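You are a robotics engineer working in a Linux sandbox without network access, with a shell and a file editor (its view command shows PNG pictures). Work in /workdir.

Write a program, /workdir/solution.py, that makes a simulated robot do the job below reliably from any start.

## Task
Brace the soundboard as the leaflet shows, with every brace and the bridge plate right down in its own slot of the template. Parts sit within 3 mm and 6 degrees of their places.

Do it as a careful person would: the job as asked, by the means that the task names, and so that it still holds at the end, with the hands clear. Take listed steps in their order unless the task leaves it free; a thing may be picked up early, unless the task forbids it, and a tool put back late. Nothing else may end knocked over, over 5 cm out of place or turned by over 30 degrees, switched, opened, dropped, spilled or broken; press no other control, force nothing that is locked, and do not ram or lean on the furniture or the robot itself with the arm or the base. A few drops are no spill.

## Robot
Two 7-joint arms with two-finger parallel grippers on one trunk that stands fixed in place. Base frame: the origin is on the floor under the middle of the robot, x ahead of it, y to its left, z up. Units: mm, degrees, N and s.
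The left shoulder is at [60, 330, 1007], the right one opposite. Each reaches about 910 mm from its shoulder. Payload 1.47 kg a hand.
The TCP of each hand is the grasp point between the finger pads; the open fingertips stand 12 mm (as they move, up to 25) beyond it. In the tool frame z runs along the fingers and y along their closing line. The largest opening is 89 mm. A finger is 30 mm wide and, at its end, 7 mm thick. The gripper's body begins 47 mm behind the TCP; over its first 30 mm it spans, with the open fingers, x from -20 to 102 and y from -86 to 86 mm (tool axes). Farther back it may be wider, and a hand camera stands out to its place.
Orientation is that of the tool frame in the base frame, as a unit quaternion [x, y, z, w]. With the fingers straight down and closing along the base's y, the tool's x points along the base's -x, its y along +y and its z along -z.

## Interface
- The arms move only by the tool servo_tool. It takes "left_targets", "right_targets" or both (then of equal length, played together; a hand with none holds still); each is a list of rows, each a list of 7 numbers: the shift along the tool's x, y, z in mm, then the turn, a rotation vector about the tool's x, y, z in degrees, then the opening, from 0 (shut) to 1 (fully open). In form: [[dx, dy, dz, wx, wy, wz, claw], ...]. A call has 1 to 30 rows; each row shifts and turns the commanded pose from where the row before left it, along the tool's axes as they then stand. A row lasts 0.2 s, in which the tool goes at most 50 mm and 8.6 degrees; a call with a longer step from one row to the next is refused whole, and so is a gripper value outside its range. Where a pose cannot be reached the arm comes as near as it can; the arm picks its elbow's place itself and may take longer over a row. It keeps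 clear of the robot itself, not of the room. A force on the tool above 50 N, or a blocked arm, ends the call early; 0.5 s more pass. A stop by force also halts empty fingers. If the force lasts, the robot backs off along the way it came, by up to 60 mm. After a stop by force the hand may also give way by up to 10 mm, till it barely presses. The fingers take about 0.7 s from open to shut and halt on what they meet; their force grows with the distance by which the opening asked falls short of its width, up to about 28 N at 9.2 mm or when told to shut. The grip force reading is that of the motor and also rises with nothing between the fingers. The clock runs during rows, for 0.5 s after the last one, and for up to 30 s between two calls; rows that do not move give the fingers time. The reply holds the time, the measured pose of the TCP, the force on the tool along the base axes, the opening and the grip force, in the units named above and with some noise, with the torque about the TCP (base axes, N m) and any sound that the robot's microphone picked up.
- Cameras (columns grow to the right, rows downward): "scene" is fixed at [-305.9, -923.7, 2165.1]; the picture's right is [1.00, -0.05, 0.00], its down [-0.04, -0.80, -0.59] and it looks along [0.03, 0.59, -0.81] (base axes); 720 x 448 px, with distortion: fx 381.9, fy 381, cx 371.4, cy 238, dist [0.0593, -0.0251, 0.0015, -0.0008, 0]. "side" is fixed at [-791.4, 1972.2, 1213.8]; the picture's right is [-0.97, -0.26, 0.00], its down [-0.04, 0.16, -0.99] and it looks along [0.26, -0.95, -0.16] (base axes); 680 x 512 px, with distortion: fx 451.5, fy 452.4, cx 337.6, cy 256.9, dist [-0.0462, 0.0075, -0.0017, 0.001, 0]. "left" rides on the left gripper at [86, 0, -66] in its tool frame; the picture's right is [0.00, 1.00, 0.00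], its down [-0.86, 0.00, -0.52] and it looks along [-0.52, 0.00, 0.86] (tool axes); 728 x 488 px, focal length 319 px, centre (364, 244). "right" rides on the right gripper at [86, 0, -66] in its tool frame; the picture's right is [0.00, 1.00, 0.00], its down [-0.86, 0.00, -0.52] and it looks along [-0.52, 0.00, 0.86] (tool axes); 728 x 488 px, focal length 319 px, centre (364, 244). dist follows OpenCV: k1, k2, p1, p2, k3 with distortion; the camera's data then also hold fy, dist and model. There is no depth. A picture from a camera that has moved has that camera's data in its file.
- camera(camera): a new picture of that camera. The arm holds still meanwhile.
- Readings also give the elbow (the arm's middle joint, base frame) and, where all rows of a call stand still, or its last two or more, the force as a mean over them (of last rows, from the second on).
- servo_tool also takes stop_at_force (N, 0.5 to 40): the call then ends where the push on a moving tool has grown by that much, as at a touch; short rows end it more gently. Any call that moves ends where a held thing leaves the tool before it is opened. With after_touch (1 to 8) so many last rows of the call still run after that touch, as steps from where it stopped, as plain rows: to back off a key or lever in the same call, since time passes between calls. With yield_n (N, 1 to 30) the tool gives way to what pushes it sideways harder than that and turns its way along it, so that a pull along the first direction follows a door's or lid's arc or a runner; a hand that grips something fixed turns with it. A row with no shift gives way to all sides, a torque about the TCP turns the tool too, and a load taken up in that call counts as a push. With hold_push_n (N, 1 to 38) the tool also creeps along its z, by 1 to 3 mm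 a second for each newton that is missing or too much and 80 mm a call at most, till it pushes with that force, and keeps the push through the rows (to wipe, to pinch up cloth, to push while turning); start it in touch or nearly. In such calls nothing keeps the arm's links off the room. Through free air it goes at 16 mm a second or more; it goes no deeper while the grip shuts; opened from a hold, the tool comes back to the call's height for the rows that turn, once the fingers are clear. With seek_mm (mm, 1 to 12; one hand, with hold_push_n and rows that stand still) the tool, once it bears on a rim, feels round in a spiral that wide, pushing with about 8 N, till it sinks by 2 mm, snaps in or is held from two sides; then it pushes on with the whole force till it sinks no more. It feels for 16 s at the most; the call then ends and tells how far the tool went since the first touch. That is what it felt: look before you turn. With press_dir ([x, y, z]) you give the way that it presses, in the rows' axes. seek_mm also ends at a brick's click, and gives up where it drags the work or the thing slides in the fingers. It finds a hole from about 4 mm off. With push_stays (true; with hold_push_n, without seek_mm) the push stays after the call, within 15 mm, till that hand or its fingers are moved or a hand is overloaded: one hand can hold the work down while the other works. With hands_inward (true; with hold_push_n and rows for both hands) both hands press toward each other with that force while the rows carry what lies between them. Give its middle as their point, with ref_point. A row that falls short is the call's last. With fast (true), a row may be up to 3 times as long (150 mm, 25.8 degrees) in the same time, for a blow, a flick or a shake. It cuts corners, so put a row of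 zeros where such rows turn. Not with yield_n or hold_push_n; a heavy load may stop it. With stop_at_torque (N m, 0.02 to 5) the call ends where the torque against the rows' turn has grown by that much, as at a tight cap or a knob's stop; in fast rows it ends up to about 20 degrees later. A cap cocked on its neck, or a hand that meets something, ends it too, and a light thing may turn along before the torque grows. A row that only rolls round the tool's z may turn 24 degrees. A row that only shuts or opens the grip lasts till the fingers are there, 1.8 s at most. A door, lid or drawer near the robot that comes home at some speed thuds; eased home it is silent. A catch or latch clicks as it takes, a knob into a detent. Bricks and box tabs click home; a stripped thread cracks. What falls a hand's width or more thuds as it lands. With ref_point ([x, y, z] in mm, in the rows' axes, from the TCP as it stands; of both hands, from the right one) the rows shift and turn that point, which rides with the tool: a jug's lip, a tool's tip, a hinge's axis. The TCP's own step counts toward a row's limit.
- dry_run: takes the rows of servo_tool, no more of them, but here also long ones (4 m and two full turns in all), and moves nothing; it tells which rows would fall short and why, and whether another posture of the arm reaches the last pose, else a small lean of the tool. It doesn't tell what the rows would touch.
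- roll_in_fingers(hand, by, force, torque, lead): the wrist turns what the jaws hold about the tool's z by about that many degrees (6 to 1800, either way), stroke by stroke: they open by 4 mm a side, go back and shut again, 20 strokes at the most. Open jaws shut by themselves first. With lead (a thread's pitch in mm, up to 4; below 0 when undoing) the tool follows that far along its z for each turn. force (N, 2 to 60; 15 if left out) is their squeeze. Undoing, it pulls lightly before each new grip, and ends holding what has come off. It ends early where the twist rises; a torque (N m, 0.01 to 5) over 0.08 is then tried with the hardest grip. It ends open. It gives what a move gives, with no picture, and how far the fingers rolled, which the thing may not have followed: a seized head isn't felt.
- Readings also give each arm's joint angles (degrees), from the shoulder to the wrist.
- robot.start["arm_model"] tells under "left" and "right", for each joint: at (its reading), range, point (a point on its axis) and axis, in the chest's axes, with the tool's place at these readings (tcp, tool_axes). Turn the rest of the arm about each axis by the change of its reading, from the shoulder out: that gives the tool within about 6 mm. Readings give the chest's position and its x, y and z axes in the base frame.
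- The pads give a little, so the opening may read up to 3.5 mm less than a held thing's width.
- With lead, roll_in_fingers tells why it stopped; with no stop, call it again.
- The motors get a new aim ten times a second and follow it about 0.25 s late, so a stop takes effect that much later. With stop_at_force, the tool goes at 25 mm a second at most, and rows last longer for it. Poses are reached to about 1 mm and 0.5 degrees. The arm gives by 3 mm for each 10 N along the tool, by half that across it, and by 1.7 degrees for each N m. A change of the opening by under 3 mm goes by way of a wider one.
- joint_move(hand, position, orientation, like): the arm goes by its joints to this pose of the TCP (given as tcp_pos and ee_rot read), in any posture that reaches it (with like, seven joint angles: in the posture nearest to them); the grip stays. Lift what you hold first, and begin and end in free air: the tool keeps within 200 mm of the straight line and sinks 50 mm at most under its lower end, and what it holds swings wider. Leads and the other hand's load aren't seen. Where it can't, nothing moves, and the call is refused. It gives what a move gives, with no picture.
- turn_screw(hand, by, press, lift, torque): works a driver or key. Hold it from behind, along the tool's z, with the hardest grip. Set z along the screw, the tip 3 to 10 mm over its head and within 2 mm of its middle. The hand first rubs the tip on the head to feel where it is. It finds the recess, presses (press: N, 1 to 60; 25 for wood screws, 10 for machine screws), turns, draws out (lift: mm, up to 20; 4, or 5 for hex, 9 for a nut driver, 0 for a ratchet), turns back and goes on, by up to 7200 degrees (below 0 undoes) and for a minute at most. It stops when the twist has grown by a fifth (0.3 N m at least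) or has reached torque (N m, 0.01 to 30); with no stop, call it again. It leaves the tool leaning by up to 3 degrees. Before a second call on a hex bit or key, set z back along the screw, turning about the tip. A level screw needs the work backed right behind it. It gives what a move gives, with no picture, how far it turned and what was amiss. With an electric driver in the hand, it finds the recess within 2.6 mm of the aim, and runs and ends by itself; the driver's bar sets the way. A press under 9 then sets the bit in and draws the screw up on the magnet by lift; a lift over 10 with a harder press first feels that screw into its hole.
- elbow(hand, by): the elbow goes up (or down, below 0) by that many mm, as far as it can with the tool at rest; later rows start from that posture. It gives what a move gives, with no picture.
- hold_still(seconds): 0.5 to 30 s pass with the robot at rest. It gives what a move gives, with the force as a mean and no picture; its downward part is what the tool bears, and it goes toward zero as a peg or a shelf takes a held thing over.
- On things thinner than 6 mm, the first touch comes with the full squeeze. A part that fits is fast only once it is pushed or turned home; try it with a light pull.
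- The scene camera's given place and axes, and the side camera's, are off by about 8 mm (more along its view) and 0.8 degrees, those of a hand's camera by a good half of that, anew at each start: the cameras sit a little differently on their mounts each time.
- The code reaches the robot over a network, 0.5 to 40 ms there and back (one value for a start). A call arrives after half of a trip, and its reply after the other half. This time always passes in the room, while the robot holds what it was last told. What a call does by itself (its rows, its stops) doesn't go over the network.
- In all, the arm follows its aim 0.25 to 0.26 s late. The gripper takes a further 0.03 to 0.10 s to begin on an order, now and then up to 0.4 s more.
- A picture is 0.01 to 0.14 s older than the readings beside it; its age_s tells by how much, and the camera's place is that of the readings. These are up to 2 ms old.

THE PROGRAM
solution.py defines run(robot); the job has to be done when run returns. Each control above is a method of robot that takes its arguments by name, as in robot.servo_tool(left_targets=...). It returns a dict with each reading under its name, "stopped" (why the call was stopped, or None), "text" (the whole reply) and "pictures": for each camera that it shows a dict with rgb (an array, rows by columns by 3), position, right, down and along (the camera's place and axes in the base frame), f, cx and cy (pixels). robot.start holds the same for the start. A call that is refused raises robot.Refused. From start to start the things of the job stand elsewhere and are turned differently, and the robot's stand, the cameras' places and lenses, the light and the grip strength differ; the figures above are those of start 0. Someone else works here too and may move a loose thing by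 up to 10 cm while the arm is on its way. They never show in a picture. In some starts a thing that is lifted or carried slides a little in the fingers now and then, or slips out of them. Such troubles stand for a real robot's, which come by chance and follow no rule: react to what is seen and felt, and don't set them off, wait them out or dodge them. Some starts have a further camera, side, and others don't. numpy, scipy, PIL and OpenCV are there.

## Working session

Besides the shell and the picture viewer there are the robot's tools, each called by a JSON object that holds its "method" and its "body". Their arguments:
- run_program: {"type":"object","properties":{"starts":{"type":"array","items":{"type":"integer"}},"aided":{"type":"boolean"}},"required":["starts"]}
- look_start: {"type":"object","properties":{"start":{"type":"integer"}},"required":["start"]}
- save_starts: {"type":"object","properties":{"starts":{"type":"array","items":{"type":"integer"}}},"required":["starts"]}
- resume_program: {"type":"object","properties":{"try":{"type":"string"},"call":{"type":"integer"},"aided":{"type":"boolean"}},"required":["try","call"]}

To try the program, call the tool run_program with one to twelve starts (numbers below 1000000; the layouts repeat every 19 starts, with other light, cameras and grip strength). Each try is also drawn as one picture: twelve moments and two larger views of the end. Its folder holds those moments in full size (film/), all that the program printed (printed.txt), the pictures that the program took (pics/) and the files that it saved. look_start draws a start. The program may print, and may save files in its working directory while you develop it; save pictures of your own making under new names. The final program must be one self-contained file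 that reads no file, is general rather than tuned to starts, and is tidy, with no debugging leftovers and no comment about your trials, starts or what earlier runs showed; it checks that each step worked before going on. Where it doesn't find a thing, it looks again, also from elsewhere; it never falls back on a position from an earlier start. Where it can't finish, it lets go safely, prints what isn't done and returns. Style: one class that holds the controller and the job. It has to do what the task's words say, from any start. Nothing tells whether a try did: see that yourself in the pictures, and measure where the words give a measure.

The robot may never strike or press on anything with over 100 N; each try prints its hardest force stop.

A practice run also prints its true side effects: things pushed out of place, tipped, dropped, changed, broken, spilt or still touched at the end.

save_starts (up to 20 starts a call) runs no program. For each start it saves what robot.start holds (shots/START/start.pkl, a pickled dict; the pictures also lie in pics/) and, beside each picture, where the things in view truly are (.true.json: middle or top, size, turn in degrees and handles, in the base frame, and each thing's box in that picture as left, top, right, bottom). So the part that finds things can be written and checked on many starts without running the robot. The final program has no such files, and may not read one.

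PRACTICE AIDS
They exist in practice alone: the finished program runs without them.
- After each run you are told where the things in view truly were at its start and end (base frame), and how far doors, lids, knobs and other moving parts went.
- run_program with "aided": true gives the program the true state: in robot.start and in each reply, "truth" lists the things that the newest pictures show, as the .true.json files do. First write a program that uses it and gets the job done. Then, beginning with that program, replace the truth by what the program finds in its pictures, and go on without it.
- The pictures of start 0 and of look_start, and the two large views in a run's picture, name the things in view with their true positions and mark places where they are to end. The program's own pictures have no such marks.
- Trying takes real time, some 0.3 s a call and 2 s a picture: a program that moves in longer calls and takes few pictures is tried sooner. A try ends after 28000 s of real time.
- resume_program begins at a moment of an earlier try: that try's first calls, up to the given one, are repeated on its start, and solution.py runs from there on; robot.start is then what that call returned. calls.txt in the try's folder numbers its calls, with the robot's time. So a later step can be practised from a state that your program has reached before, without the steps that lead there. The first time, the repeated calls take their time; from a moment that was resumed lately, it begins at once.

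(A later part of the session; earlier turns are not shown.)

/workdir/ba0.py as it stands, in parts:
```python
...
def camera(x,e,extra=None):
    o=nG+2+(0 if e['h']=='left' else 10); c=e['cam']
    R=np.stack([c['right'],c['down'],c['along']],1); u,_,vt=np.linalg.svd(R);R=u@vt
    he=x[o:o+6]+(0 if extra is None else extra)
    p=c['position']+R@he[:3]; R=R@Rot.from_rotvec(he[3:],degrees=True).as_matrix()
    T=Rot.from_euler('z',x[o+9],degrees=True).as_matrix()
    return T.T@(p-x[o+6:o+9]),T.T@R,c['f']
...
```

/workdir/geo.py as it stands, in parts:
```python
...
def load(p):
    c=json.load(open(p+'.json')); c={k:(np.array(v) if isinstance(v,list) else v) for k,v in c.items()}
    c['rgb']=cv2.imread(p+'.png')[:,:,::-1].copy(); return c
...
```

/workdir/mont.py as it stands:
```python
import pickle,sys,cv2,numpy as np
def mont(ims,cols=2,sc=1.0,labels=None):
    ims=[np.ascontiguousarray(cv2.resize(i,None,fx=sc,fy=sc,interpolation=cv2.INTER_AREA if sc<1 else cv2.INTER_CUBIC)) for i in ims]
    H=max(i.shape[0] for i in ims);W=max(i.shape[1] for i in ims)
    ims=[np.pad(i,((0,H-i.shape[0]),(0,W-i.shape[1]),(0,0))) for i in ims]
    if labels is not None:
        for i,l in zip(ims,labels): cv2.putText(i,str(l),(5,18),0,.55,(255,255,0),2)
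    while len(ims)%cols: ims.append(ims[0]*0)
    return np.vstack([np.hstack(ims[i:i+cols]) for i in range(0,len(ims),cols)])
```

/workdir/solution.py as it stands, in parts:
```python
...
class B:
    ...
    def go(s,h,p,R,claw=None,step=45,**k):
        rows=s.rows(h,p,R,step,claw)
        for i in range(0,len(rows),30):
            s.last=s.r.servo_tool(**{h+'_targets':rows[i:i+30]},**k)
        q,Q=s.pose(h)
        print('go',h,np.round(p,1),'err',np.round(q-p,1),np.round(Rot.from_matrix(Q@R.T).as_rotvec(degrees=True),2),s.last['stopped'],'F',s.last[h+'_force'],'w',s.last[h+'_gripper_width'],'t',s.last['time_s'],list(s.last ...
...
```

View /workdir/v/a.png

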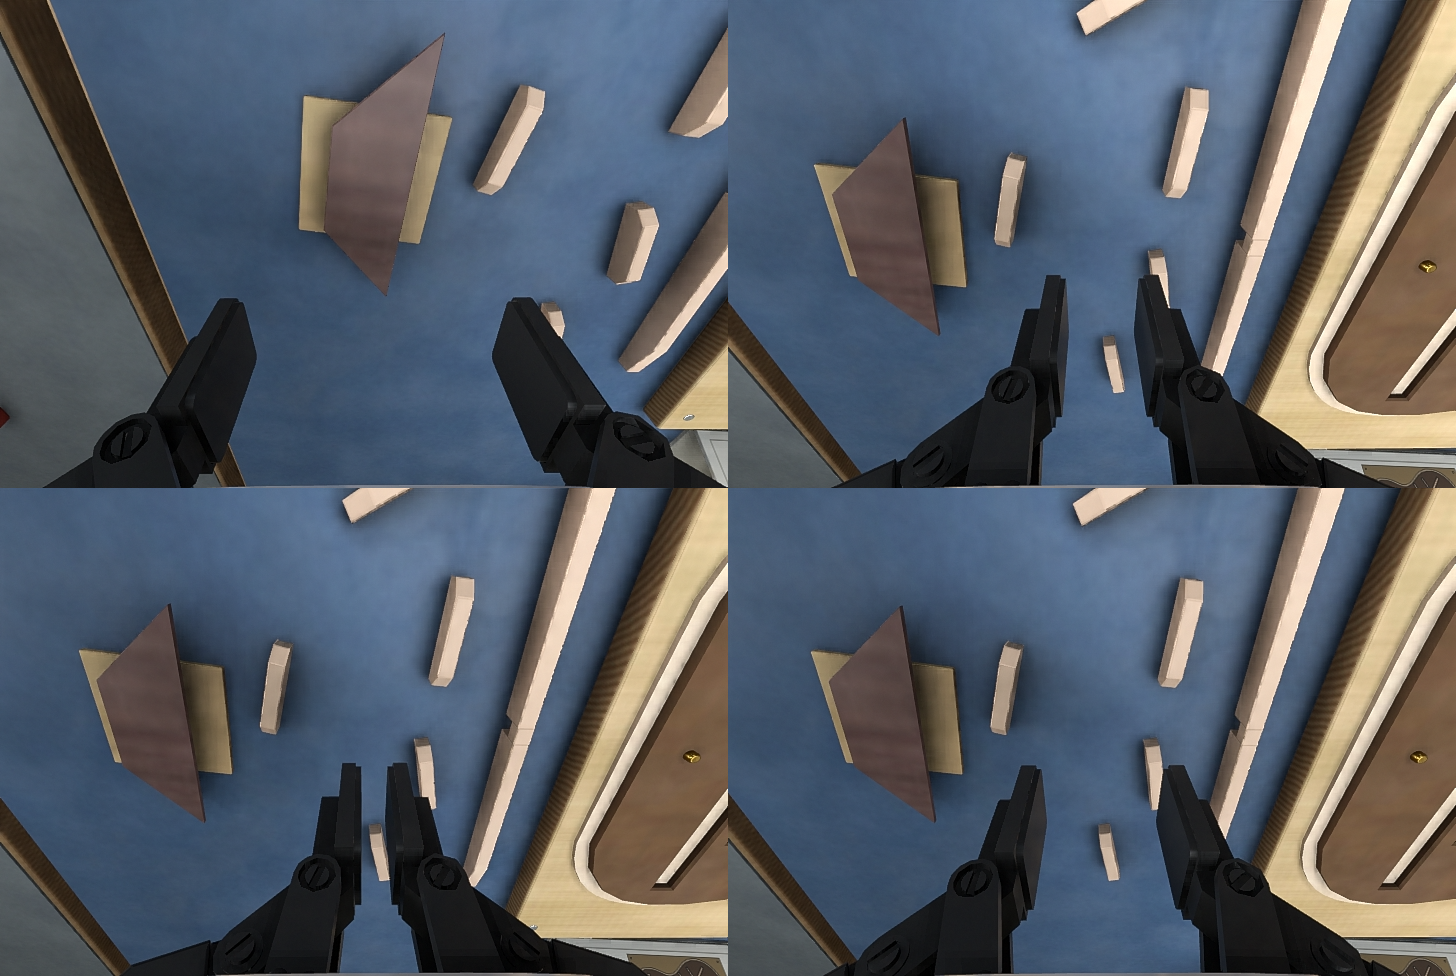

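```bash
cd /workdir; cat > core.py <<'E'
"""Braces a guitar soundboard in the order of the leaflet.

Poses are 4x4 matrices in the template's frame: its origin is where the two long slots cross, on
the slots' floor, x points away from the robot and z up. A part's frame lies in the middle of its
underside, with x along it. Lengths are in mm, angles in degrees.
"""
import functools
import itertools
from types import SimpleNamespace as Record

import cv2
import numpy as np
from numpy.linalg import inv, norm
from scipy.optimize import least_squares
from scipy.spatial.transform import Rotation

NOTCHED, BRIDGING, PLATE = "notched brace", "bridging brace", "bridge plate"
# Length, width, height, length of the tapers and height of the ends.
SIZES = {
    NOTCHED: (356, 9, 16.7, 30, 9.8),
    BRIDGING: (356, 9, 16.7, 30, 9.8),
    PLATE: (132, 40, 3, 40, 0),
    "long tone bar": (205, 8, 16, 12.3, 8.6),
    "short tone bar": (160, 8, 16, 12.3, 8.6),
    "finger brace": (74, 8, 16, 10.3, 8.8),
    "wide brace": (230, 13, 16, 12.5, 9.2),
    "stub brace": (50, 8, 16, 7, 8.9),
}
NOTCH_AT, NOTCH_WIDTH = 37.0, 10.0
# The template's slots in the leaflet's order: part, x, y, yaw.
SLOTS = [
    (NOTCHED, -26.15, 26.15, -45),
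    (BRIDGING, 26.15, 26.15, -135),
    (PLATE, 0, 63, 0),
    ("long tone bar", -7.36, 147.59, 158.55),
    ("short tone bar", 43.47, 179.25, 158.55),
    ("finger brace", 90.6, 21.47, 155.17),
    ("finger brace", -90.6, 21.47, -155.17),
    ("wide brace", 0, -163.16, 0),
    ("stub brace", 125.68, 72.52, 155.17),
    ("stub brace", -125.68, 72.52, -155.17),
    ("stub brace", 64.05, -119.1, 90),
    ("stub brace", -64.05, -119.1, 90),
]
# Heights above the slots' floor.
BENCH, REST, BOARD, SLOT_WALL, TEMPLATE = -21.0, -7.0, -3.0, 3.25, 4.6
BOARD_X, BOARD_Y = (-196, 196), (-249, 268.5)
LEAFLET_X = 215
CARRY_HEIGHT = 36

HANDS = {"left": 1, "right": -1}
FULL_OPENING = 89.0
FINGER_HALF_WIDTH, FINGER_THICKNESS = 15.0, 7.0
WRIST_TO_TCP, WRIST_OFFSET, MAX_STRETCH = 247.0, 76.0, 638.0
CAMERA_MOUNT = np.array([[0, -0.8563, -0.5165, 86], [1, 0, 0, 0], [0, -0.5165, 0.8563, -66], [0, 0, 0, 1]])


def pose(at=(0, 0, 0), yaw=0, pitch=0, roll=0):
    matrix = np.eye(4)
    matrix[:3, :3] = Rotation.from_euler("ZYX", [yaw, pitch, roll], degrees=True).as_matrix()
    matrix[:3, 3] = at
    return matrix


def twist(vector):
    """The pose for a shift followed by a rotation vector."""
    matrix = np.eye(4)
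    matrix[:3, :3] = cv2.Rodrigues(np.radians(np.asarray(vector[3:], float)))[0]
    matrix[:3, 3] = vector[:3]
    return matrix


def untwist(matrix):
    return np.r_[matrix[:3, 3], Rotation.from_matrix(matrix[:3, :3]).as_rotvec(degrees=True)]


def apply(matrix, points):
    return np.asarray(points, float) @ matrix[:3, :3].T + matrix[:3, 3]


def raised(matrix, by):
    return pose((0, 0, by)) @ matrix


def wrap(angle):
    return (angle + 180) % 360 - 180


def bearing(vector):
    return np.degrees(np.arctan2(vector[1], vector[0]))


def tool_pose(at, heading, tilt=0):
    """Fingers down with the camera toward the heading; a positive tilt lifts the camera's side."""
    return pose(at, heading, -tilt, 180)


def heading_of(tool):
    return wrap(bearing(tool[:2, 1]) + 90)


def fingertip(opening):
    """How far the fingertips stand beyond the TCP."""
    return np.sqrt(55 ** 2 - (opening - 18) ** 2 / 4) - 30


def project(view, points):
    """Pixels of points given in the camera's frame."""
    return view.centre + view.f * points[..., :2] / np.maximum(points[..., 2:], 1)


def sample(image, pixels, outside=0.0):
    pixels = pixels.astype(np.float32)
    return cv2.remap(image, pixels[..., 0], pixels[..., 1], cv2.INTER_LINEAR, borderValue=outside)


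def grid(xs, ys, z):
    x, y = np.meshgrid(xs, ys)
    return np.stack([x, y, np.full(x.shape, float(z))], -1)


def plan_outline(kind, margin=0.0):
    """A part's outline from above, counterclockwise."""
    length, width, _, taper, _ = SIZES[kind]
    x, y = length / 2 + margin, width / 2 + margin
    if kind == PLATE:
        return np.array([(taper - x + 0.6 * margin, -y), (x - taper - 0.6 * margin, -y),
                         (x + 1.4 * margin, y), (-x - 1.4 * margin, y)])
    return np.array([(-x, -y), (x, -y), (x, y), (-x, y)])


def spread(start, end, spacing, inset):
    length = norm(end - start)
    inset = min(inset, length / 3)
    steps = np.linspace(inset, length - inset, int(np.clip(length / spacing, 3, 60))) / length
    return start + steps[:, None] * (end - start)


@functools.lru_cache(None)
def solid_edges(kind):
    """Points on a part's edges, the edges' directions and the normals of the two faces at each."""
    length, width, height, taper, end = SIZES[kind]
    if kind == PLATE:
        ring, depth = np.c_[plan_outline(kind), np.zeros(4)], np.array([0.0, 0, height])
    else:
        x = length / 2
        profile = [(-x, 0), (x, 0), (x, end), (x - taper, height), (taper - x, height), (-x, end)]
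        ring, depth = np.array([(u, width / 2, h) for u, h in profile]), np.array([0.0, -width, 0])
    cap, following = depth / norm(depth), np.roll(ring, -1, 0)
    sides = np.cross(following - ring, cap)
    sides /= norm(sides, axis=1, keepdims=True)
    rows = []
    for a, b, side, before in zip(ring, following, sides, np.roll(sides, 1, 0)):
        for start, stop, faces in ((a, b, (side, -cap)), (a + depth, b + depth, (side, cap)),
                                   (a, a + depth, (side, before))):
            rows += [(p, (stop - start) / norm(stop - start), *faces) for p in spread(start, stop, 3, 2)]
    return np.array(rows).transpose(1, 0, 2)


def outline_edges(kind, eye, up):
    """A part's outline as seen from eye: points, directions along and directions outward."""
    points, along, first, second = solid_edges(kind)
    keep = (((eye - points) * first).sum(1) > 0) != (((eye - points) * second).sum(1) > 0)
    return points[keep], along[keep], (first + second)[keep]


def top_edges(kind, eye, up):
    """The rims of a part's upward faces, which are lit best."""
    points, along, first, second = solid_edges(kind)
    swap = (second @ up > first @ up)[:, None]
    upper, lower = np.where(swap, second, first), np.where(swap, first, second)
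    sight = (eye - points) / norm(eye - points, axis=1, keepdims=True)
    keep = (upper @ up > 0.6) & ((upper - lower) @ up > 0.5) & ((sight * upper).sum(1) > 0.25)
    outward = lower - upper * (lower * upper).sum(1, keepdims=True)
    return points[keep], along[keep], outward[keep]


@functools.lru_cache(None)
def slot_rims():
    rows = []
    for kind, x, y, yaw in SLOTS:
        ring = apply(pose((x, y, 0), yaw), np.c_[plan_outline(kind, 0.5), np.zeros(4)])
        for a, b in zip(ring, np.roll(ring, -1, 0)):
            along = (b - a) / norm(b - a)
            rows += [(p, along, np.cross(along, (0, 0, 1))) for p in spread(a, b, 5, 4) if norm(p) > 16]
    return np.array(rows).transpose(1, 0, 2)


def slot_edges(eye, up):
    """Where the slots' floor ends for the eye: under a near wall's top, at a far wall's foot."""
    points, along, outward = slot_rims()
    slant = ((eye - points) * outward).sum(1) / eye[2]
    points = points + np.outer(slant > 0, (0, 0, SLOT_WALL))
    keep = (slant < 0.9) & (slant > -1.2)
    return points[keep], along[keep], outward[keep]


def trace(view, image, to_camera, edges, reach):
    """Seeks across each model edge, within reach mm, the place where the image falls off most."""
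    points, along, outward = edges
    local = apply(to_camera, points)
    pixels = project(view, local)
    seen = (local[:, 2] > 25) & (sample(view.clear, pixels[None])[0] > 0.99) if len(points) else []
    if not np.any(seen):
        return None
    points, pixels, scale = points[seen], pixels[seen], view.f / local[seen, 2]
    tangent = project(view, apply(to_camera, points + along[seen])) - pixels
    tangent /= norm(tangent, axis=1, keepdims=True) + 1e-9
    normal = tangent[:, ::-1] * (1, -1)
    away = project(view, apply(to_camera, points + outward[seen])) - pixels
    normal *= np.sign((normal * away).sum(1, keepdims=True))
    span = np.maximum(reach * scale, 1.8)
    offsets = span[:, None] * np.linspace(-1, 1, 33)
    line = pixels[:, None] + offsets[..., None] * normal[:, None]
    fall = sum(sample(image, line + (k * tangent - normal)[:, None])
               - sample(image, line + (k * tangent + normal)[:, None]) for k in (-1, 0, 1)) / 3
    peak, rows = fall.argmax(1), np.arange(len(fall))
    found = (peak > 0) & (peak < 32) & (fall.max(1) > 0.04)
    peak = np.clip(peak, 1, 31)
    a, b, c = (fall[rows, peak + k] for k in (-1, 0, 1))
    offset = offsets[rows, peak] + span / 32 * np.clip((a - c) / np.minimum(a - 2 * b + c, -1e-6), -1, 1)
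    return Record(view=view, points=points, normal=normal, scale=scale, found=found, offset=offset,
                  pixels=pixels + offset[:, None] * normal)


def fit_edges(model, signal, guess, views, freedom, reaches=(3, 1.5, 1)):
    """Moves a model till its edges lie on those of the pictures.

    freedom says how far each of the pose's six components may be off. Gives the pose, the share
    of the edge points in view that the pictures bear out, and the number of those points.
    """
    freedom = np.asarray(freedom, float)
    free, change = freedom > 0, np.zeros(6)

    def traces(reach):
        placed = guess @ twist(change)
        for view in views:
            to_camera = inv(view.camera) @ placed
            edges = model(inv(to_camera)[:3, 3], placed[2, :3])
            result = trace(view, getattr(view, signal), to_camera, edges, reach)
            if result:
                yield result

    def residuals(values, seen, softness):
        change[free] = values
        placed = guess @ twist(change)
        errors = [((project(t.view, apply(inv(t.view.camera) @ placed, t.points)) - t.pixels)
                   * t.normal).sum(1)[t.found] / softness for t in seen]
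        return np.concatenate(errors + [values / freedom[free]])

    for reach in reaches:
        arguments = (list(traces(reach)), 0.25 + 0.15 * reach)
        change[free] = least_squares(residuals, change[free], args=arguments, loss="soft_l1", max_nfev=12).x
    good = [t.found & (np.abs(t.offset) < 0.6 + 0.35 * t.scale) for t in traces(1.5)]
    good = np.concatenate(good) if good else np.zeros(0)
    return Record(pose=guess @ twist(change), support=good.sum() / max(len(good), 1), count=int(good.sum()))


def bars(points):
    """Splits points of a plan into straight bars and yields each one's pose, length and width."""
    turns = np.radians(np.arange(0, 180))
    while len(points) > 120:
        across = points @ np.array([-np.sin(turns), np.cos(turns)])
        low = across.min(0)
        counts = [np.convolve(np.bincount(column.astype(int), minlength=9), np.ones(9), "valid")
                  for column in (across - low).T]
        best = int(np.argmax([c.max() for c in counts]))
        member = np.abs(across[:, best] - low[best] - counts[best].argmax() - 4.5) < 6
        for _ in range(3):
            centre = points[member].mean(0)
            axes = np.linalg.svd(points[member] - centre, full_matrices=False)[2]
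            u, v = ((points - centre) @ axes.T).T
            inside = np.sort(u[np.abs(v) < 4])
            run = max(np.split(inside, np.flatnonzero(np.diff(inside) > 13) + 1), key=len)
            member = (np.abs(v) < 11) & (u >= run[0] - 2) & (u <= run[-1] + 2)
        length = run[-1] - run[0] + 1
        yield centre + axes[0] * (run[0] + run[-1]) / 2, bearing(axes[0]), length, member.sum() / length
        points = points[~member]


class Bracer:
    """Finds the template and the parts with the hand cameras and sets each part into its slot."""

    def __init__(self, robot):
        self.robot = robot
        self.readings = dict(robot.start)
        self.opening = {hand: FULL_OPENING for hand in HANDS}
        self.mount = {hand: CAMERA_MOUNT.copy() for hand in HANDS}
        self.shoulder = {hand: np.add(robot.start["chest position"], robot.start["arm_model"][hand]["point"][0])
                         for hand in HANDS}
        self.template = {hand: np.eye(4) for hand in HANDS}
        self.parked = set()
        self.loose = []
        self.placed = []
        self.rest = None

    # ---- Moving ----

    def measured(self, hand):
        """The tool's pose in the base frame."""
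        matrix = np.eye(4)
        matrix[:3, :3] = Rotation.from_quat(self.readings[hand + "_ee_rot"]).as_matrix()
        matrix[:3, 3] = self.readings[hand + "_tcp_pos"]
        return matrix

    def tool(self, hand):
        return inv(self.template[hand]) @ self.measured(hand)

    def azimuth(self, hand, target):
        return bearing(target[:3, 3] - self.shoulder[hand])

    def strain(self, hand, tool):
        """How far the arm stretches and the wrist rolls for a pose of the tool."""
        target = self.template[hand] @ tool
        wrist = target[:3, 3] - WRIST_TO_TCP * target[:3, 2] - self.shoulder[hand]
        axial = wrist @ target[:3, 2]
        stretch = np.hypot(axial, np.sqrt(wrist @ wrist - axial ** 2) - WRIST_OFFSET)
        return stretch, abs(wrap(heading_of(target) - self.azimuth(hand, target)))

    def rows(self, hand, targets, step, turn):
        """Rows that take the tool through the targets without passing the wrist's end stop."""
        here = self.measured(hand)
        facing = self.azimuth(hand, here) + HANDS[hand] * self.readings[hand + "_joint angles"][6]
        heading = facing + wrap(heading_of(here) - facing)
        rows = []
        for target in targets:
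            start, target = here, self.template[hand] @ target
            azimuth = self.azimuth(hand, target)
            swing = wrap(heading_of(target) - heading)
            if abs(heading + swing - azimuth) > 190:
                swing -= 360 * np.sign(heading + swing - azimuth)
            lean = untwist(inv(start) @ pose(yaw=-swing) @ target)[3:]
            shift = target[:3, 3] - start[:3, 3]
            count = int(np.ceil(max(norm(shift) / step, (abs(swing) + norm(lean)) / turn, 1)))
            for share in np.arange(1, count + 1) / count:
                there = pose(yaw=share * swing) @ start @ twist(np.r_[0, 0, 0, share * lean])
                there[:3, 3] = start[:3, 3] + share * shift
                rows.append([*map(float, untwist(inv(here) @ there)), self.opening[hand] / FULL_OPENING])
                here = there
            heading += swing
        return rows

    def servo(self, hand, rows, **options):
        """Plays rows; tells whether they ran to their end."""
        for first in range(0, len(rows), 30):
            self.readings.update(self.robot.servo_tool(**{hand + "_targets": rows[first:first + 30]}, **options))
            if self.readings["stopped"]:
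                return False
        return True

    def move(self, hand, *targets, opening=None, step=40.0, turn=8.0, **options):
        """Takes the tool through the targets; tells whether it got to the last one."""
        if opening is not None:
            self.opening[hand] = opening
        self.parked.discard(hand)
        through = self.servo(hand, self.rows(hand, targets, step, turn), **options)
        error = untwist(inv(self.tool(hand)) @ targets[-1])
        dbg("move", hand, P(self.tool(hand)), "err", error, "F", self.readings[hand + "_force"], "w", self.readings[hand + "_gripper_width"], "q7", self.readings[hand + "_joint angles"][6], "t", self.readings["time_s"], (self.readings["stopped"] or "")[:60])  # dbg
        return through and norm(error[:3]) < 4 and norm(error[3:]) < 2

    def set_fingers(self, hand, opening):
        self.opening[hand] = opening
        self.servo(hand, [[0, 0, 0, 0, 0, 0, opening / FULL_OPENING]] * 2)

    def reachable(self, hand, *targets):
        rows = self.rows(hand, targets, 200, 45)
        text = self.robot.dry_run(**{hand + "_targets": rows})["text"]
        if "fall short" in text: dbg("dry", text)  # dbg
        return "fall short" not in text

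    def park(self, hand):
        """Takes an arm up and aside, out of the other one's way."""
        if hand not in self.parked:
            aside = tool_pose(self.shoulder[hand] + (300, 260 * HANDS[hand], 10), 0)
            self.travel(hand, inv(self.template[hand]) @ aside)
            self.parked.add(hand)

    def use(self, hand):
        for other in HANDS:
            if other != hand:
                self.park(other)

    def travel(self, hand, target, opening=FULL_OPENING):
        """Takes the empty hand to a pose, clear above everything that lies on the bench."""
        here = self.tool(hand)
        stops = [raised(end, 75 - end[2, 3]) for end in (here, target) if end[2, 3] < 70]
        return self.move(hand, *stops, target, opening=opening)

    # ---- Seeing ----

    def view_of(self, hand, picture):
        """Prepares a picture of a hand camera: its pose, what the gripper hides, and its signals."""
        rgb = cv2.GaussianBlur(picture["rgb"].astype(np.float32), (0, 0), 0.6) + 1
        red, green, blue = cv2.split(rgb)
        white = np.percentile(rgb.max(2), 97)
        ratio = red / blue
        bench = ratio[(ratio < 0.78) & (blue > 0.3 * white)]
        bench = np.median(bench) if len(bench) > 3000 else 0.6
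        view = Record(hand=hand, rgb=rgb, f=picture["f"], centre=np.array([picture["cx"], picture["cy"]], float),
                      measured=self.measured(hand), camera=self.tool(hand) @ self.mount[hand],
                      pale=rgb.min(2) / white, warm=(red - bench * blue) / white * 1.5,
                      wood=ratio / bench - 1, purple=(red + blue - 2 * green) / rgb.mean(2))
        clear = np.zeros(red.shape, np.uint8)
        clear[5:450, 5:-5] = 1
        gap = self.readings[hand + "_gripper_width"]
        tip, half = fingertip(gap), gap / 2
        for side in (-1, 1):
            for sections in ([(half, tip), (half + 8, tip), (half + 15, tip - 18), (half + 16, tip - 45), (half, tip - 45)],
                             [(half + 22, tip - 38), (half - 1, tip - 38), (8, -50), (62, -50)]):
                corners = [(x, side * y, z) for y, z in sections for x in (-16, 16)]
                pixels = project(view, apply(inv(self.mount[hand]), corners))
                cv2.fillConvexPoly(clear, cv2.convexHull(pixels.astype(np.int32)), 0)
        view.clear = cv2.erode(clear, np.ones((9, 9))).astype(np.float32)
        return view

    def picture(self, hand):
        self.readings.update(self.robot.hold_still(seconds=0.5))
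        view = self.view_of(hand, self.robot.camera(camera=hand)["pictures"][hand])
        view.n = dbg_picture(view)  # dbg
        return view

    def viewpoint(self, hand, spot, heading, distance, tilt=0, aside=0):
        """A tool pose that shows the spot in the clear part of the picture, leaning as far as reach demands."""
        tool = tool_pose((0, 0, 0), heading, tilt)
        tool[:3, 3] = spot - tool[:3, :3] @ apply(self.mount[hand], (aside, -0.22 * distance, distance))
        outward = bearing(spot - apply(inv(self.template[hand]), self.shoulder[hand]))
        for lean in range(0, 55, 5):
            leaning = pose(spot, outward, -lean) @ inv(pose(spot, outward)) @ tool
            lowest = apply(leaning, [(x, y, 25) for x in (-15, 15) for y in (-50, 50)])[:, 2].min()
            leaning = raised(leaning, max(0, 40 - lowest))
            if self.strain(hand, leaning)[0] < MAX_STRETCH - 10:
                break
        return leaning

    def look(self, hand, spot, heading, distance, tilt=0, aside=0):
        self.use(hand)
        self.travel(hand, self.viewpoint(hand, np.asarray(spot, float), heading, distance, tilt, aside))
        return self.picture(hand)

    def match_template(self, view):
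        """The best match of the slot pattern in a picture, as a score and a pose in the base frame."""
        xs, ys = np.arange(100, 1150, 2.0), np.arange(-700, 700, 2.0)
        to_camera = inv(view.measured @ self.mount[view.hand])
        best = (0, None)
        for height in self.shoulder[view.hand][2] - np.arange(200, 320, 15):
            local = apply(to_camera, grid(xs, ys, height))
            plan = sample(view.pale, project(view, local), 0.4)
            plan -= cv2.GaussianBlur(plan, (0, 0), 5)
            for yaw in range(-21, 22, 3):
                pattern = np.zeros((241, 201), np.float32)
                for kind, x, y, turn in SLOTS:
                    ring = apply(pose(yaw=yaw) @ pose((x, y, 0), turn), np.c_[plan_outline(kind), np.zeros(4)])
                    cv2.fillPoly(pattern, [np.int32((ring[:, :2] / 2 + (100, 120)) * 16)], 1, shift=4)
                pattern -= cv2.GaussianBlur(pattern, (0, 0), 5)
                _, score, _, (u, v) = cv2.minMaxLoc(cv2.matchTemplate(plan, pattern, cv2.TM_CCORR_NORMED))
                if score > best[0]:
                    best = (score, pose((xs[u + 100], ys[v + 120], height), yaw))
        return best

    def find_template(self):
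        """Finds the template in the first pictures, or else from other places."""
        def views():
            for hand in HANDS:
                yield self.view_of(hand, self.robot.start["pictures"][hand])
            for hand, across in itertools.product(HANDS, (250, 450)):
                self.use(hand)
                self.move(hand, tool_pose(self.shoulder[hand] + (400, -across * HANDS[hand], 40), 0, 45))
                yield self.picture(hand)

        for view in views():
            score, guess = self.match_template(view)
            if guess is not None:
                fit = fit_edges(slot_edges, "pale", guess, [view], (15, 15, 15, 1, 1, 3), (8, 4, 2, 1.5))
                dbg("template", view.hand, score, P(guess), P(fit.pose), fit.support, fit.count)  # dbg
                if fit.support > 0.6 and fit.count > 200:
                    self.template = {hand: pose(fit.pose[:3, 3], bearing(fit.pose[:2, 0])) for hand in HANDS}
                    return
        raise RuntimeError("the template was not found")

    def calibrate(self, hand):
        """Works out how a camera sits on its hand, and where the template lies for that arm."""
        side, first, shots = HANDS[hand], self.template[hand], []

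        def residuals(values):
            mount, template = CAMERA_MOUNT @ twist(values[:6]), first @ twist(values[6:])
            errors = [(project(view, apply(inv(view.measured @ mount) @ template, points)) - pixels).ravel()
                      for view, points, pixels in shots]
            return np.concatenate(errors + [values / (6, 6, 6, 0.6, 0.6, 0.6, 15, 15, 15, 0.1, 0.1, 2)])

        for x, y, heading, distance, tilt in ((-20, 20, -90 * side, 290, 0), (-30, 50 * side, -90 * side, 170, -12),
                                              (-20, 30 * side, 0, 220, 30), (-50, 50 * side, 0, 170, 0),
                                              (-30, 50 * side, 90 * side, 170, 0), (-20, 20, 90 * side, 250, 25)):
            view = self.look(hand, (x, y, 0), heading, distance, tilt)
            fit = fit_edges(slot_edges, "pale", np.eye(4), [view], (10, 10, 10, 1, 1, 1), (16, 8, 4, 2, 1))
            dbg("calib view", view.n, untwist(fit.pose), fit.support, fit.count)  # dbg
            if fit.support > 0.6 and fit.count > 120:
                to_camera = inv(view.camera) @ fit.pose
                points = trace(view, view.pale, to_camera, slot_edges(inv(to_camera)[:3, 3], None), 1).points[::8]
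                shots.append((view, points, project(view, apply(to_camera, points))))
                result = least_squares(residuals, np.zeros(12), loss="soft_l1")
                self.mount[hand], self.template[hand] = CAMERA_MOUNT @ twist(result.x[:6]), first @ twist(result.x[6:])
                dbg("calib", hand, result.x, "rms", np.sqrt(np.mean(result.fun[:-12] ** 2)), P(self.template[hand]))  # dbg
        if len(shots) < 4:
            raise RuntimeError(f"the {hand} camera could not be calibrated")

    def plan_map(self, views, signal, xs, ys, heights):
        """The least value that any view gives each place of a plan at any of the heights."""
        least = np.full((len(ys), len(xs)), np.inf, np.float32)
        for view, height in itertools.product(views, heights):
            local = apply(inv(view.camera), grid(xs, ys, height))
            pixels = project(view, local)
            seen = (sample(view.clear, pixels) > 0.99) & (local[..., 2] > 25)
            least = np.where(seen, np.minimum(least, sample(getattr(view, signal), pixels)), least)
        return np.where(np.isinf(least), 0, least)

    def refine(self, part, views):
        """Fits a loose part to pictures."""
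        on_bench = not self.over_board(part.pose[:3, 3])
        model, signal = (outline_edges, "warm") if on_bench else (top_edges, "pale")
        return fit_edges(functools.partial(model, part.kind), signal, part.pose, views, (3, 3, 0, 0, 0, 3))

    @staticmethod
    def over_board(point, margin=0):
        return (BOARD_X[0] - margin < point[0] < BOARD_X[1] + margin
                and BOARD_Y[0] - margin < point[1] < BOARD_Y[1] + margin)

    def read_notch(self, part, views):
        """Tells the two long braces and their ends apart by where the side face is broken."""
        scores = {}
        for (kind, heights), end in itertools.product(((NOTCHED, (11, 13, 15)), (BRIDGING, (1, 3, 5))), (1, -1)):
            contrasts = []
            for view in views:
                to_camera = inv(view.camera) @ part.pose
                eye = inv(to_camera)[:3, 3]
                if abs(eye[1]) < 0.2 * eye[2]:
                    continue
                points = [[(end * NOTCH_AT + u + k, np.sign(eye[1]) * 4.5, h) for h in heights for k in (-2, 0, 2)]
                          for u in (-12, 0, 12)]
                pixels = project(view, apply(to_camera, points))
                if sample(view.clear, pixels).min() > 0.99:
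                    before, middle, after = sample(view.rgb, pixels)
                    contrasts.append(min(norm(middle - other, axis=1).mean() for other in (before, after)))
            scores[kind, end] = np.mean(contrasts) if contrasts else 0
        dbg("notch", scores)  # dbg
        part.kind, end = max(scores, key=scores.get)
        part.pose = part.pose @ pose(yaw=0 if end > 0 else 180)

    def survey(self, hand):
        """Looks over the bench on a hand's side of the board and lists the parts there."""
        side = HANDS[hand]
        edge = BOARD_Y[side > 0]
        views = [self.look(hand, (10, edge + side * out, BENCH), heading * side, 320)
                 for out, heading in ((70, 90), (250, 90), (290, -90), (90, -90))]
        self.loose = [part for part in self.loose if side * (part.pose[1, 3] - edge) < 0]
        xs, ys = np.arange(BOARD_X[0] - 45.0, 360), edge + side * np.arange(3.0, 480)
        wood = self.plan_map(views, "wood", xs, ys, (BENCH + 1, BENCH + 7.5)) > 0.45
        plate = (self.plan_map(views, "purple", xs, ys, (REST + 3,)) > 0.1) & (self.plan_map(views, "wood", xs, ys, (REST + 3,)) > 0.45)
        dbg_image("survey", np.dstack([wood, plate, wood]) * 255)  # dbg
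        places = grid(xs, ys, 0)
        count, labels = cv2.connectedComponents(cv2.morphologyEx(plate.astype(np.uint8), cv2.MORPH_OPEN, np.ones((15, 15))))
        for label in range(1, count):
            points = places[labels == label][:, :2]
            if 1800 < len(points) < 4800:
                centre = points.mean(0)
                yaw = bearing(np.linalg.svd(points - centre, full_matrices=False)[2][0])
                guesses = [Record(kind=PLATE, pose=pose((*centre, REST), yaw + turn) @ pose((0, -2, 0))) for turn in (0, 180)]
                fit = max((self.refine(guess, views) for guess in guesses), key=lambda f: f.support)
                dbg("plate", P(fit.pose), fit.support, fit.count)  # dbg
                if fit.support > 0.5:
                    self.loose.append(Record(kind=PLATE, pose=fit.pose, views=views))
                    self.rest = pose((*fit.pose[:2, 3], BENCH), bearing(fit.pose[:2, 0]))
        broad = cv2.morphologyEx(wood.astype(np.uint8), cv2.MORPH_OPEN, np.ones((23, 23)))
        wood &= cv2.dilate(broad, np.ones((7, 7))) == 0
        count, labels = cv2.connectedComponents(cv2.morphologyEx(wood.astype(np.uint8), cv2.MORPH_OPEN, np.ones((3, 3))))
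        for label in range(1, count):
            for centre, yaw, length, width in bars(places[labels == label][:, :2]):
                kind = min((k for k in SIZES if k != PLATE), key=lambda k: abs(SIZES[k][0] - length))
                if abs(SIZES[kind][0] - length) > 12:
                    dbg("bar?", centre, yaw, length, width)  # dbg
                    continue
                part = Record(kind=kind, pose=pose((*centre, BENCH), yaw), views=views)
                fit = self.refine(part, views)
                part.pose = fit.pose
                if kind == NOTCHED:
                    self.read_notch(part, views)
                dbg("bar", part.kind, centre, yaw, length, width, P(part.pose), fit.support, fit.count)  # dbg
                if fit.support > 0.5:
                    self.loose.append(part)

    # ---- Planning ----

    @staticmethod
    def grip_pose(kind, heading, offset, tilt):
        """The tool's pose in a part's frame, with the fingertips just clear of the template once it is seated."""
        lowest = -0.3 - 0.12 * abs(tilt) if kind == PLATE else TEMPLATE + 1.5
        tips = (0.3 * tilt, 0, lowest + FINGER_HALF_WIDTH * np.sin(np.radians(abs(tilt))))
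        return pose((offset, 0, 0), heading) @ tool_pose(tips, 0, tilt) @ pose((0, 0, -fingertip(SIZES[kind][1])))

    def clearance(self, tool, opening, skip):
        """The least distance of the fingers from the other parts and from the board."""
        tip, half = fingertip(opening), opening / 2
        points = apply(tool, [(x, side * (half + y), tip - z) for x in (-15, -7, 0, 7, 15) for side in (-1, 1)
                              for y, z in ((0, 0), (FINGER_THICKNESS, 0), (FINGER_THICKNESS, 8), (14, 17))])
        boxes = [(part.pose, SIZES[part.kind][:3]) for part in self.loose + self.placed if part is not skip]
        boxes.append((pose((0, sum(BOARD_Y) / 2, BENCH)), (np.ptp(BOARD_X), np.ptp(BOARD_Y), BOARD - BENCH)))
        return min(norm(np.maximum(np.abs(apply(inv(at), points) - (0, 0, size[2] / 2)) - np.divide(size, 2), 0),
                        axis=1).min() for at, size in boxes)

    def effort(self, hand, tool):
        """A cost for working at a pose; infinite where the arm can't."""
        stretch, roll = np.max([self.strain(hand, raised(tool, up)) for up in (0, 60)], axis=0)
        if stretch > MAX_STRETCH:
            return np.inf
        return max(0, stretch - 612) * 0.5 + max(0, roll - 140) * 0.5 + max(0, roll - 165) * 2

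    def grips(self, kind):
        """The ways to hold a part, each with a cost."""
        length = SIZES[kind][0]
        limit = 16 if kind == PLATE else min(100, length / 2 - 20)
        offsets = np.linspace(-limit, limit, 2 * int(limit // 9) + 1)
        for heading, offset, tilt in itertools.product((0, 180), offsets, (0, 6, 12, 18, 24, 30, 35, -6, -12)):
            if kind == BRIDGING and abs(offset - NOTCH_AT) < 30:
                continue
            grip = self.grip_pose(kind, heading, offset, tilt)
            marks = [(u, 0, SIZES[kind][4]) for u in (-length / 2, length / 2)] + [(NOTCH_AT, 0, 16)] * (kind == NOTCHED)
            x, y, z = apply(inv(grip @ CAMERA_MOUNT), marks).T
            watched = np.any((z > 0) & (y > -0.6 * z) & (y < 0.03 * z))
            cost = abs(tilt) * (1.0 if kind == PLATE else 0.4) + 0.12 * abs(offset) + (0 if watched else 10)
            if kind == BRIDGING:
                cost += 0.3 * abs(offset - NOTCH_AT)
            yield grip, cost

    def transfers(self, part, start, goal):
        """The ways for one hand to take a part from one pose to another, the cheapest first."""
        width = SIZES[part.kind][1]
        goals = [goal] if part.kind in (NOTCHED, BRIDGING, PLATE) else [goal, goal @ pose(yaw=180)]
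        options = []
        for grip, cost in self.grips(part.kind):
            for hand in HANDS:
                taking = self.effort(hand, start @ grip)
                for end in goals if taking < np.inf else ():
                    swing = abs(wrap(heading_of(end @ grip) - heading_of(start @ grip)))
                    total = cost + taking + self.effort(hand, end @ grip) + 0.01 * swing
                    if total < np.inf:
                        options.append(Record(part=part, hand=hand, grip=grip, goal=end, cost=total))
        options = sorted(options, key=lambda o: o.cost)[:60]
        for option in options:
            room = min(self.clearance(start @ option.grip, width + 8, part),
                       self.clearance(option.goal @ option.grip, width + 8, part))
            option.cost += 10 * max(0, 3 - room)
        return sorted(options, key=lambda o: o.cost)

    def relay_spots(self, kind):
        """Flat, free places on the board's margin that both hands can reach."""
        length = SIZES[kind][0]
        spots = [(-175, -100, 90)] if length < 240 else []
        if length < 100:
            spots += [(-168, -35, 90), (-162, -35, 55), (-162, -35, 125)]
        return [pose((x, y, BOARD), yaw) for x, y, yaw in spots]

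    def choose(self, kind, slot):
        """The next transfer that brings a part of this kind to the slot, directly or by way of a relay spot."""
        parts = [part for part in self.loose if part.kind == kind]
        options = [o for part in parts for o in self.transfers(part, part.pose, slot)[:6]]
        if min((o.cost for o in options), default=np.inf) > 45:
            for part, spot in itertools.product(parts, self.relay_spots(kind)):
                onward = self.transfers(part, spot, slot)
                for option in self.transfers(part, part.pose, spot)[:3] if onward else ():
                    option.cost += onward[0].cost + 35
                    options.append(option)
        for option in sorted(options, key=lambda o: o.cost)[:12]:
            self.use(option.hand)
            take, put = option.part.pose @ option.grip, option.goal @ option.grip
            if self.reachable(option.hand, raised(take, 60), take, raised(take, 60), raised(put, 40), put):
                dbg("plan", kind, option.hand, "cost", option.cost, "from", P(option.part.pose), "to", P(option.goal), "grip", P(option.grip))  # dbg
                return option
        return None

    # ---- Handling ----

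    def holds(self, hand, kind):
        return -4 < self.readings[hand + "_gripper_width"] - SIZES[kind][1] < 1.5

    def held_pose(self, job):
        """Measures how the part sits in the fingers, as the tool's pose in the part's frame."""
        view = self.picture(job.hand)
        tool = self.tool(job.hand)
        guess = tool @ inv(job.grip)
        model, signal = (outline_edges, "purple") if job.part.kind == PLATE else (top_edges, "pale")
        fit = fit_edges(functools.partial(model, job.part.kind), signal, guess, [view], (3, 1, 1, 0, 2, 0.5))
        dbg("in hand", view.n, untwist(inv(guess) @ fit.pose), fit.support, fit.count)  # dbg
        return inv(fit.pose) @ tool

    def take(self, job):
        """Checks where the part lies, then grips it."""
        hand, part = job.hand, job.part
        width = SIZES[part.kind][1]
        self.travel(hand, raised(part.pose @ job.grip, 60))
        view = self.picture(hand)
        fresh = self.refine(part, [view])
        dbg("fresh", view.n, untwist(inv(part.pose) @ fresh.pose), fresh.support, fresh.count)  # dbg
        if fresh.support < 0.5 or fresh.count < 12:
            return False
        part.pose = self.refine(Record(kind=part.kind, pose=fresh.pose), [view] + part.views).pose
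        target = part.pose @ job.grip
        self.move(hand, raised(target, 24), opening=width + 10, step=8)
        if self.move(hand, target, step=4, stop_at_force=5):
            self.set_fingers(hand, 0)
            dbg("gripped", self.readings[hand + "_gripper_width"], self.readings[hand + "_grasp_force"], self.readings[hand + "_force"], "rel", untwist(inv(target) @ self.tool(hand)))  # dbg
            if self.holds(hand, part.kind):
                touch = inv(part.pose) @ self.tool(hand)
                job.grip[[0, 2], 3] = touch[[0, 2], 3]
                self.held_pose(job)
                return True
            self.set_fingers(hand, width + 10)
        self.move(hand, raised(self.tool(hand), 60))
        return False

    def carry(self, job):
        """Lifts the part and brings it over its goal, keeping its ends away from the leaflet."""
        hand, half = job.hand, SIZES[job.part.kind][0] / 2
        start, end = (raised(p, CARRY_HEIGHT - p[2, 3]) for p in (job.part.pose, job.goal))
        self.move(hand, start @ job.grip, step=12)
        back = pose((min(0, LEAFLET_X - half - abs(job.grip[0, 3]) - start[0, 3]), 0, 0)) @ start
        return self.move(hand, back @ job.grip, end @ job.grip, step=25, turn=6) and self.holds(hand, job.part.kind)

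    def height_over_goal(self, job):
        tool = self.tool(job.hand)
        return tool[2, 3] - (job.goal @ job.grip)[2, 3]

    def set_down(self, job):
        """Lowers the part till it touches, feels for its slot if it stays high, and lets go."""
        hand, kind = job.hand, job.part.kind
        entry = {BRIDGING: 22, PLATE: 14}.get(kind, 10)
        self.move(hand, raised(job.goal @ job.grip, entry), step=6)
        self.held_pose(job)
        target = job.goal @ job.grip
        self.move(hand, raised(target, entry - 2), raised(target, -3), step=1, stop_at_force=4)
        dbg("touch", self.height_over_goal(job), untwist(inv(job.goal) @ self.tool(hand) @ inv(job.grip)))  # dbg
        if kind != PLATE and self.height_over_goal(job) > 1.0:
            down = [float(v) for v in -self.tool(hand)[2, :3]]
            self.servo(hand, [[0, 0, 0, 0, 0, 0, 0]] * 3, hold_push_n=8, seek_mm=3, press_dir=down)
            dbg("seek", self.height_over_goal(job), untwist(inv(job.goal) @ self.tool(hand) @ inv(job.grip)), self.readings["text"])  # dbg
        self.set_fingers(hand, SIZES[kind][1] + 9)
        self.move(hand, raised(self.tool(hand), 30), step=8)

    def inspect(self, hand, kind, goal):
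        """Measures from two sides how a part lies against its slot."""
        heading = bearing(goal[:2, 0])
        heading = min((heading, heading + 180), key=lambda h: self.strain(hand, tool_pose(goal[:3, 3], h))[1])
        distance = 130 + 0.3 * SIZES[kind][0]
        views = [self.look(hand, goal[:3, 3], heading, distance, aside=side * 0.3 * distance) for side in (-1, 1)]
        model, signal = (outline_edges, "purple") if kind == PLATE else (top_edges, "pale")
        fit = fit_edges(functools.partial(model, kind), signal, goal, views, (2, 2, 2, 0, 2, 2))
        dbg("inspect", kind, [v.n for v in views], untwist(inv(goal) @ fit.pose), fit.support, fit.count)  # dbg
        return fit, views

    # ---- The job ----

    def fill(self, kind, slot):
        """Brings a part into a slot."""
        for _ in range(5):
            job = self.choose(kind, slot)
            if job and self.take(job):
                self.loose.remove(job.part)
                if self.carry(job):
                    self.set_down(job)
                    fit, views = self.inspect(job.hand, kind, job.goal)
                    if norm(job.goal[:3, 3] - slot[:3, 3]) < 1:
                        self.placed.append(Record(kind=kind, pose=slot))
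                        return
                    self.loose.append(Record(kind=kind, pose=job.goal, views=[]))
                    continue
                dbg("LOST")  # dbg
                self.look(job.hand, job.part.pose[:3, 3], 0, 300)  # dbg
                self.look(job.hand, (0, 0, 0), 0, 300)  # dbg
                return  # dbg
            for hand in HANDS:
                self.survey(hand)
        raise RuntimeError(f"the {kind} could not be set")

    def run(self):
        try:
            self.find_template()
            for hand in ("right", "left"):
                self.calibrate(hand)
                self.survey(hand)
            for kind, x, y, yaw in SLOTS:
                dbg("=====", kind)  # dbg
                self.fill(kind, pose((x, y, 0), yaw))
        except RuntimeError as trouble:
            print("Not done:", trouble)
        for hand in HANDS:
            self.park(hand)


def run(robot):
    Bracer(robot).run()
E
sed -i 's/self.loose.remove(job.part)/self.loose = [part for part in self.loose if part is not job.part]/' core.py
cat > devtail.py <<'E'


# ---------------- development harness ----------------
import pickle, traceback, time, os
np.set_printoptions(precision=2, suppress=True, linewidth=200)
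_S = Record(calls=[], n=0, imgs=0, out=".", views={})
def _fmt(v):
    if isinstance(v, (float, np.floating)): return f"{v:.2f}"
    if isinstance(v, dict): return "{" + ", ".join(f"{k}: {_fmt(x)}" for k, x in v.items()) + "}"
    return str(v)
def dbg(*a): print(f"[{len(_S.calls)}]", *map(_fmt, a))
def P(T): return np.r_[T[:3, 3], Rotation.from_matrix(T[:3, :3]).as_euler("ZYX", degrees=True)]
def dbg_picture(view):
    if getattr(_S, "keep", False): _S.views[len(_S.calls)] = view
    return len(_S.calls)
def dbg_image(name, im):
    cv2.imwrite(os.path.join(_S.out, f"dbg_{len(_S.calls):03d}_{name}.png"), np.uint8(im))
class _Rec:
    def __init__(s, robot): s._r = robot; s.start = robot.start; s.Refused = robot.Refused
    def __getattr__(s, name):
        def call(**k):
            r = getattr(s._r, name)(**k)
            q = dict(r); q["pictures"] = {h: {**c, "rgb": cv2.imencode(".png", c["rgb"])[1]} for h, c in r.get("pictures", {}).items()}
            _S.calls.append((name, k, q)); return r
        return call
_run = run
def run(robot):
    t0 = time.process_time()
    try: _run(_Rec(robot))
    except Exception: traceback.print_exc(); print(traceback.format_exc())
    finally:
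        pickle.dump((robot.start, _S.calls), open("rec.pkl", "wb")); print("cpu", time.process_time() - t0, "calls", len(_S.calls))
E
cat > build.py <<'E'
import sys,re
src=open('core.py').read()
if len(sys.argv)>1 and sys.argv[1]=='final':
    out=''.join(l for l in src.splitlines(True) if not l.rstrip().endswith('# dbg'))
else:
    out=src+open('devtail.py').read()
    open('dev.py','w').write(out)
    for extra in sys.argv[1:]: out+=open(extra).read()
compile(out,'solution.py','exec')
open('solution.py','w').write(out)
E
cat > replay.py <<'E'
import sys,pickle,cv2,importlib,numpy as np
class End(Exception): pass
class Fake:
    class Refused(Exception): pass
    def __init__(s,d,upto=None): s.start,s.calls=pickle.load(open(d+'/rec.pkl','rb')); s.i=0; s.upto=upto or len(s.calls)
    def __getattr__(s,name):
        def call(**k):
            import dev
            if s.i>=s.upto: raise End()
            n,k0,r=s.calls[s.i]
            if n!=name: print('DIVERGED at',s.i,n,name); raise End()
            s.i+=1; dev._S.calls.append(None)
            r=dict(r); r['pictures']={h:{**c,'rgb':cv2.imdecode(c['rgb'],1)} for h,c in r['pictures'].items()}
            return r
        return call
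def replay(d,upto=None,keep=False):
    import dev
    dev._S.calls.clear(); dev._S.out='v'; dev._S.keep=keep
    b=dev.Bracer(Fake(d,upto))
    try: b.run()
    except End: pass
    return b
if __name__=='__main__': replay(sys.argv[1],int(sys.argv[2]) if len(sys.argv)>2 else None)
E
python3 build.py && cat > t1.py <<'E'
import pickle,time,numpy as np,cv2
from dev import *
from mont import *
for st in range(19):
    s=pickle.load(open(f'shots/{st}/start.pkl','rb'))
    b=Bracer(Record(start=s)); t=time.time(); b.find_template(); print(st,time.time()-t)
L=pickle.load(open('runs/003_start0/log.pkl','rb'))
ims=[]
for i in (38,39,40,41):
    b.readings.update(L[i]['read']); v=b.view_of('right',L[i]['cam'])
    im=v.rgb.copy(); im[...,0]+=60*(1-v.clear); ims.append(np.clip(im,0,255).astype(np.uint8))
cv2.imwrite('v/a.png',mont(ims,2)[...,::-1])
E
python3 t1.py
```

```text
[0] template left 0.54 [680.   66.  747.1   0.    0.    0. ] [673.55  66.7  753.84  -0.07  -0.18  -0.55] 0.99 623
0 3.2642245292663574
[0] template left 0.63 [618.   24.  762.1   0.    0.    0. ] [618.99  23.67 760.83   0.25   0.02  -0.25] 0.99 534
1 3.292219638824463
[0] template left 0.61 [672.  -30.  762.1   0.    0.    0. ] [669.26 -29.37 763.57   0.04  -0.16   0.1 ] 1.00 571
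2 3.3028388023376465
[0] template left 0.54 [622.   12.  761.9   0.    0.    0. ] [616.79  15.25 767.44  -0.22   0.44  -0.09] 0.99 538
3 4.020448446273804
[0] template left 0.65 [620. -32. 762.   0.   0.   0.] [619.68 -31.8  762.81   0.1   -0.33   0.07] 0.99 548
4 3.8279032707214355
[0] template left 0.60 [680.  -78.  762.1   0.    0.    0. ] [678.14 -76.51 763.57   0.1   -0.34   0.05] 1.00 536
5 3.8639862537384033
[0] template left 0.47 [680.  -36.  747.1   0.    0.    0. ] [672.45 -31.16 753.54   0.25   0.23  -0.15] 0.99 474
6 4.127177000045776
[0] template left 0.49 [630.   72.  747.1   0.    0.    0. ] [623.66  73.66 753.9    0.03   0.09  -0.46] 0.98 559
7 4.340937376022339
[0] template left 0.61 [ 564.  -126.   762.2    0.     0.     0. ] [ 565.98 -125.95  758.85    0.25    0.28    0.35] 1.00 658
8 4.458330392837524
[0] template left 0.46 [662.   24.  761.8   0.    0.    0. ] [667.02  23.14 756.74   0.1    0.56  -0.02] 0.99 509
9 4.53529953956604
[0] template left 0.55 [674.  -76.  761.9   0.    0.    0. ] [674.54 -77.47 761.1   -0.08  -0.28   0.21] 0.99 534
10 4.436660528182983
[0] template left 0.54 [666.  -28.  761.8   0.    0.    0. ] [668.41 -28.98 759.67  -0.36   0.24   0.16] 1.00 516
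11 4.50489354133606
[0] template left 0.57 [ 674.  -134.   761.8    0.     0.     0. ] [ 675.08 -134.39  760.79    0.06   -0.2    -0.21] 0.99 427
12 5.052549362182617
[0] template left 0.62 [426. -78. 747.   0.   0.   0.] [423.48 -75.74 752.32  -0.02  -0.18   0.23] 1.00 722
13 4.7540740966796875
[0] template left 0.47 [666.  -76.  761.9   0.    0.    0. ] [671.31 -79.6  757.48  -0.18   0.22   0.03] 0.99 272
14 6.046313047409058
[0] template left 0.54 [678. -86. 762.   0.   0.   0.] [675.82 -85.25 762.62  -0.02   0.05  -0.63] 0.99 472
15 4.849347114562988
[0] template left 0.54 [616.   18.  761.9   0.    0.    0. ] [618.47  17.35 758.12   0.02  -0.04  -0.09] 1.00 617
16 4.456245422363281
[0] template left 0.60 [ 618.  -128.   761.7    0.     0.     0. ] [ 615.87 -127.38  763.84   -0.11   -0.28    0.04] 0.99 482
17 4.293737888336182
[0] template left 0.56 [620. -90. 762.   0.   0.   0.] [615.37 -86.5  767.59  -0.05   0.05  -0.05] 0.99 558
18 4.533548355102539
```

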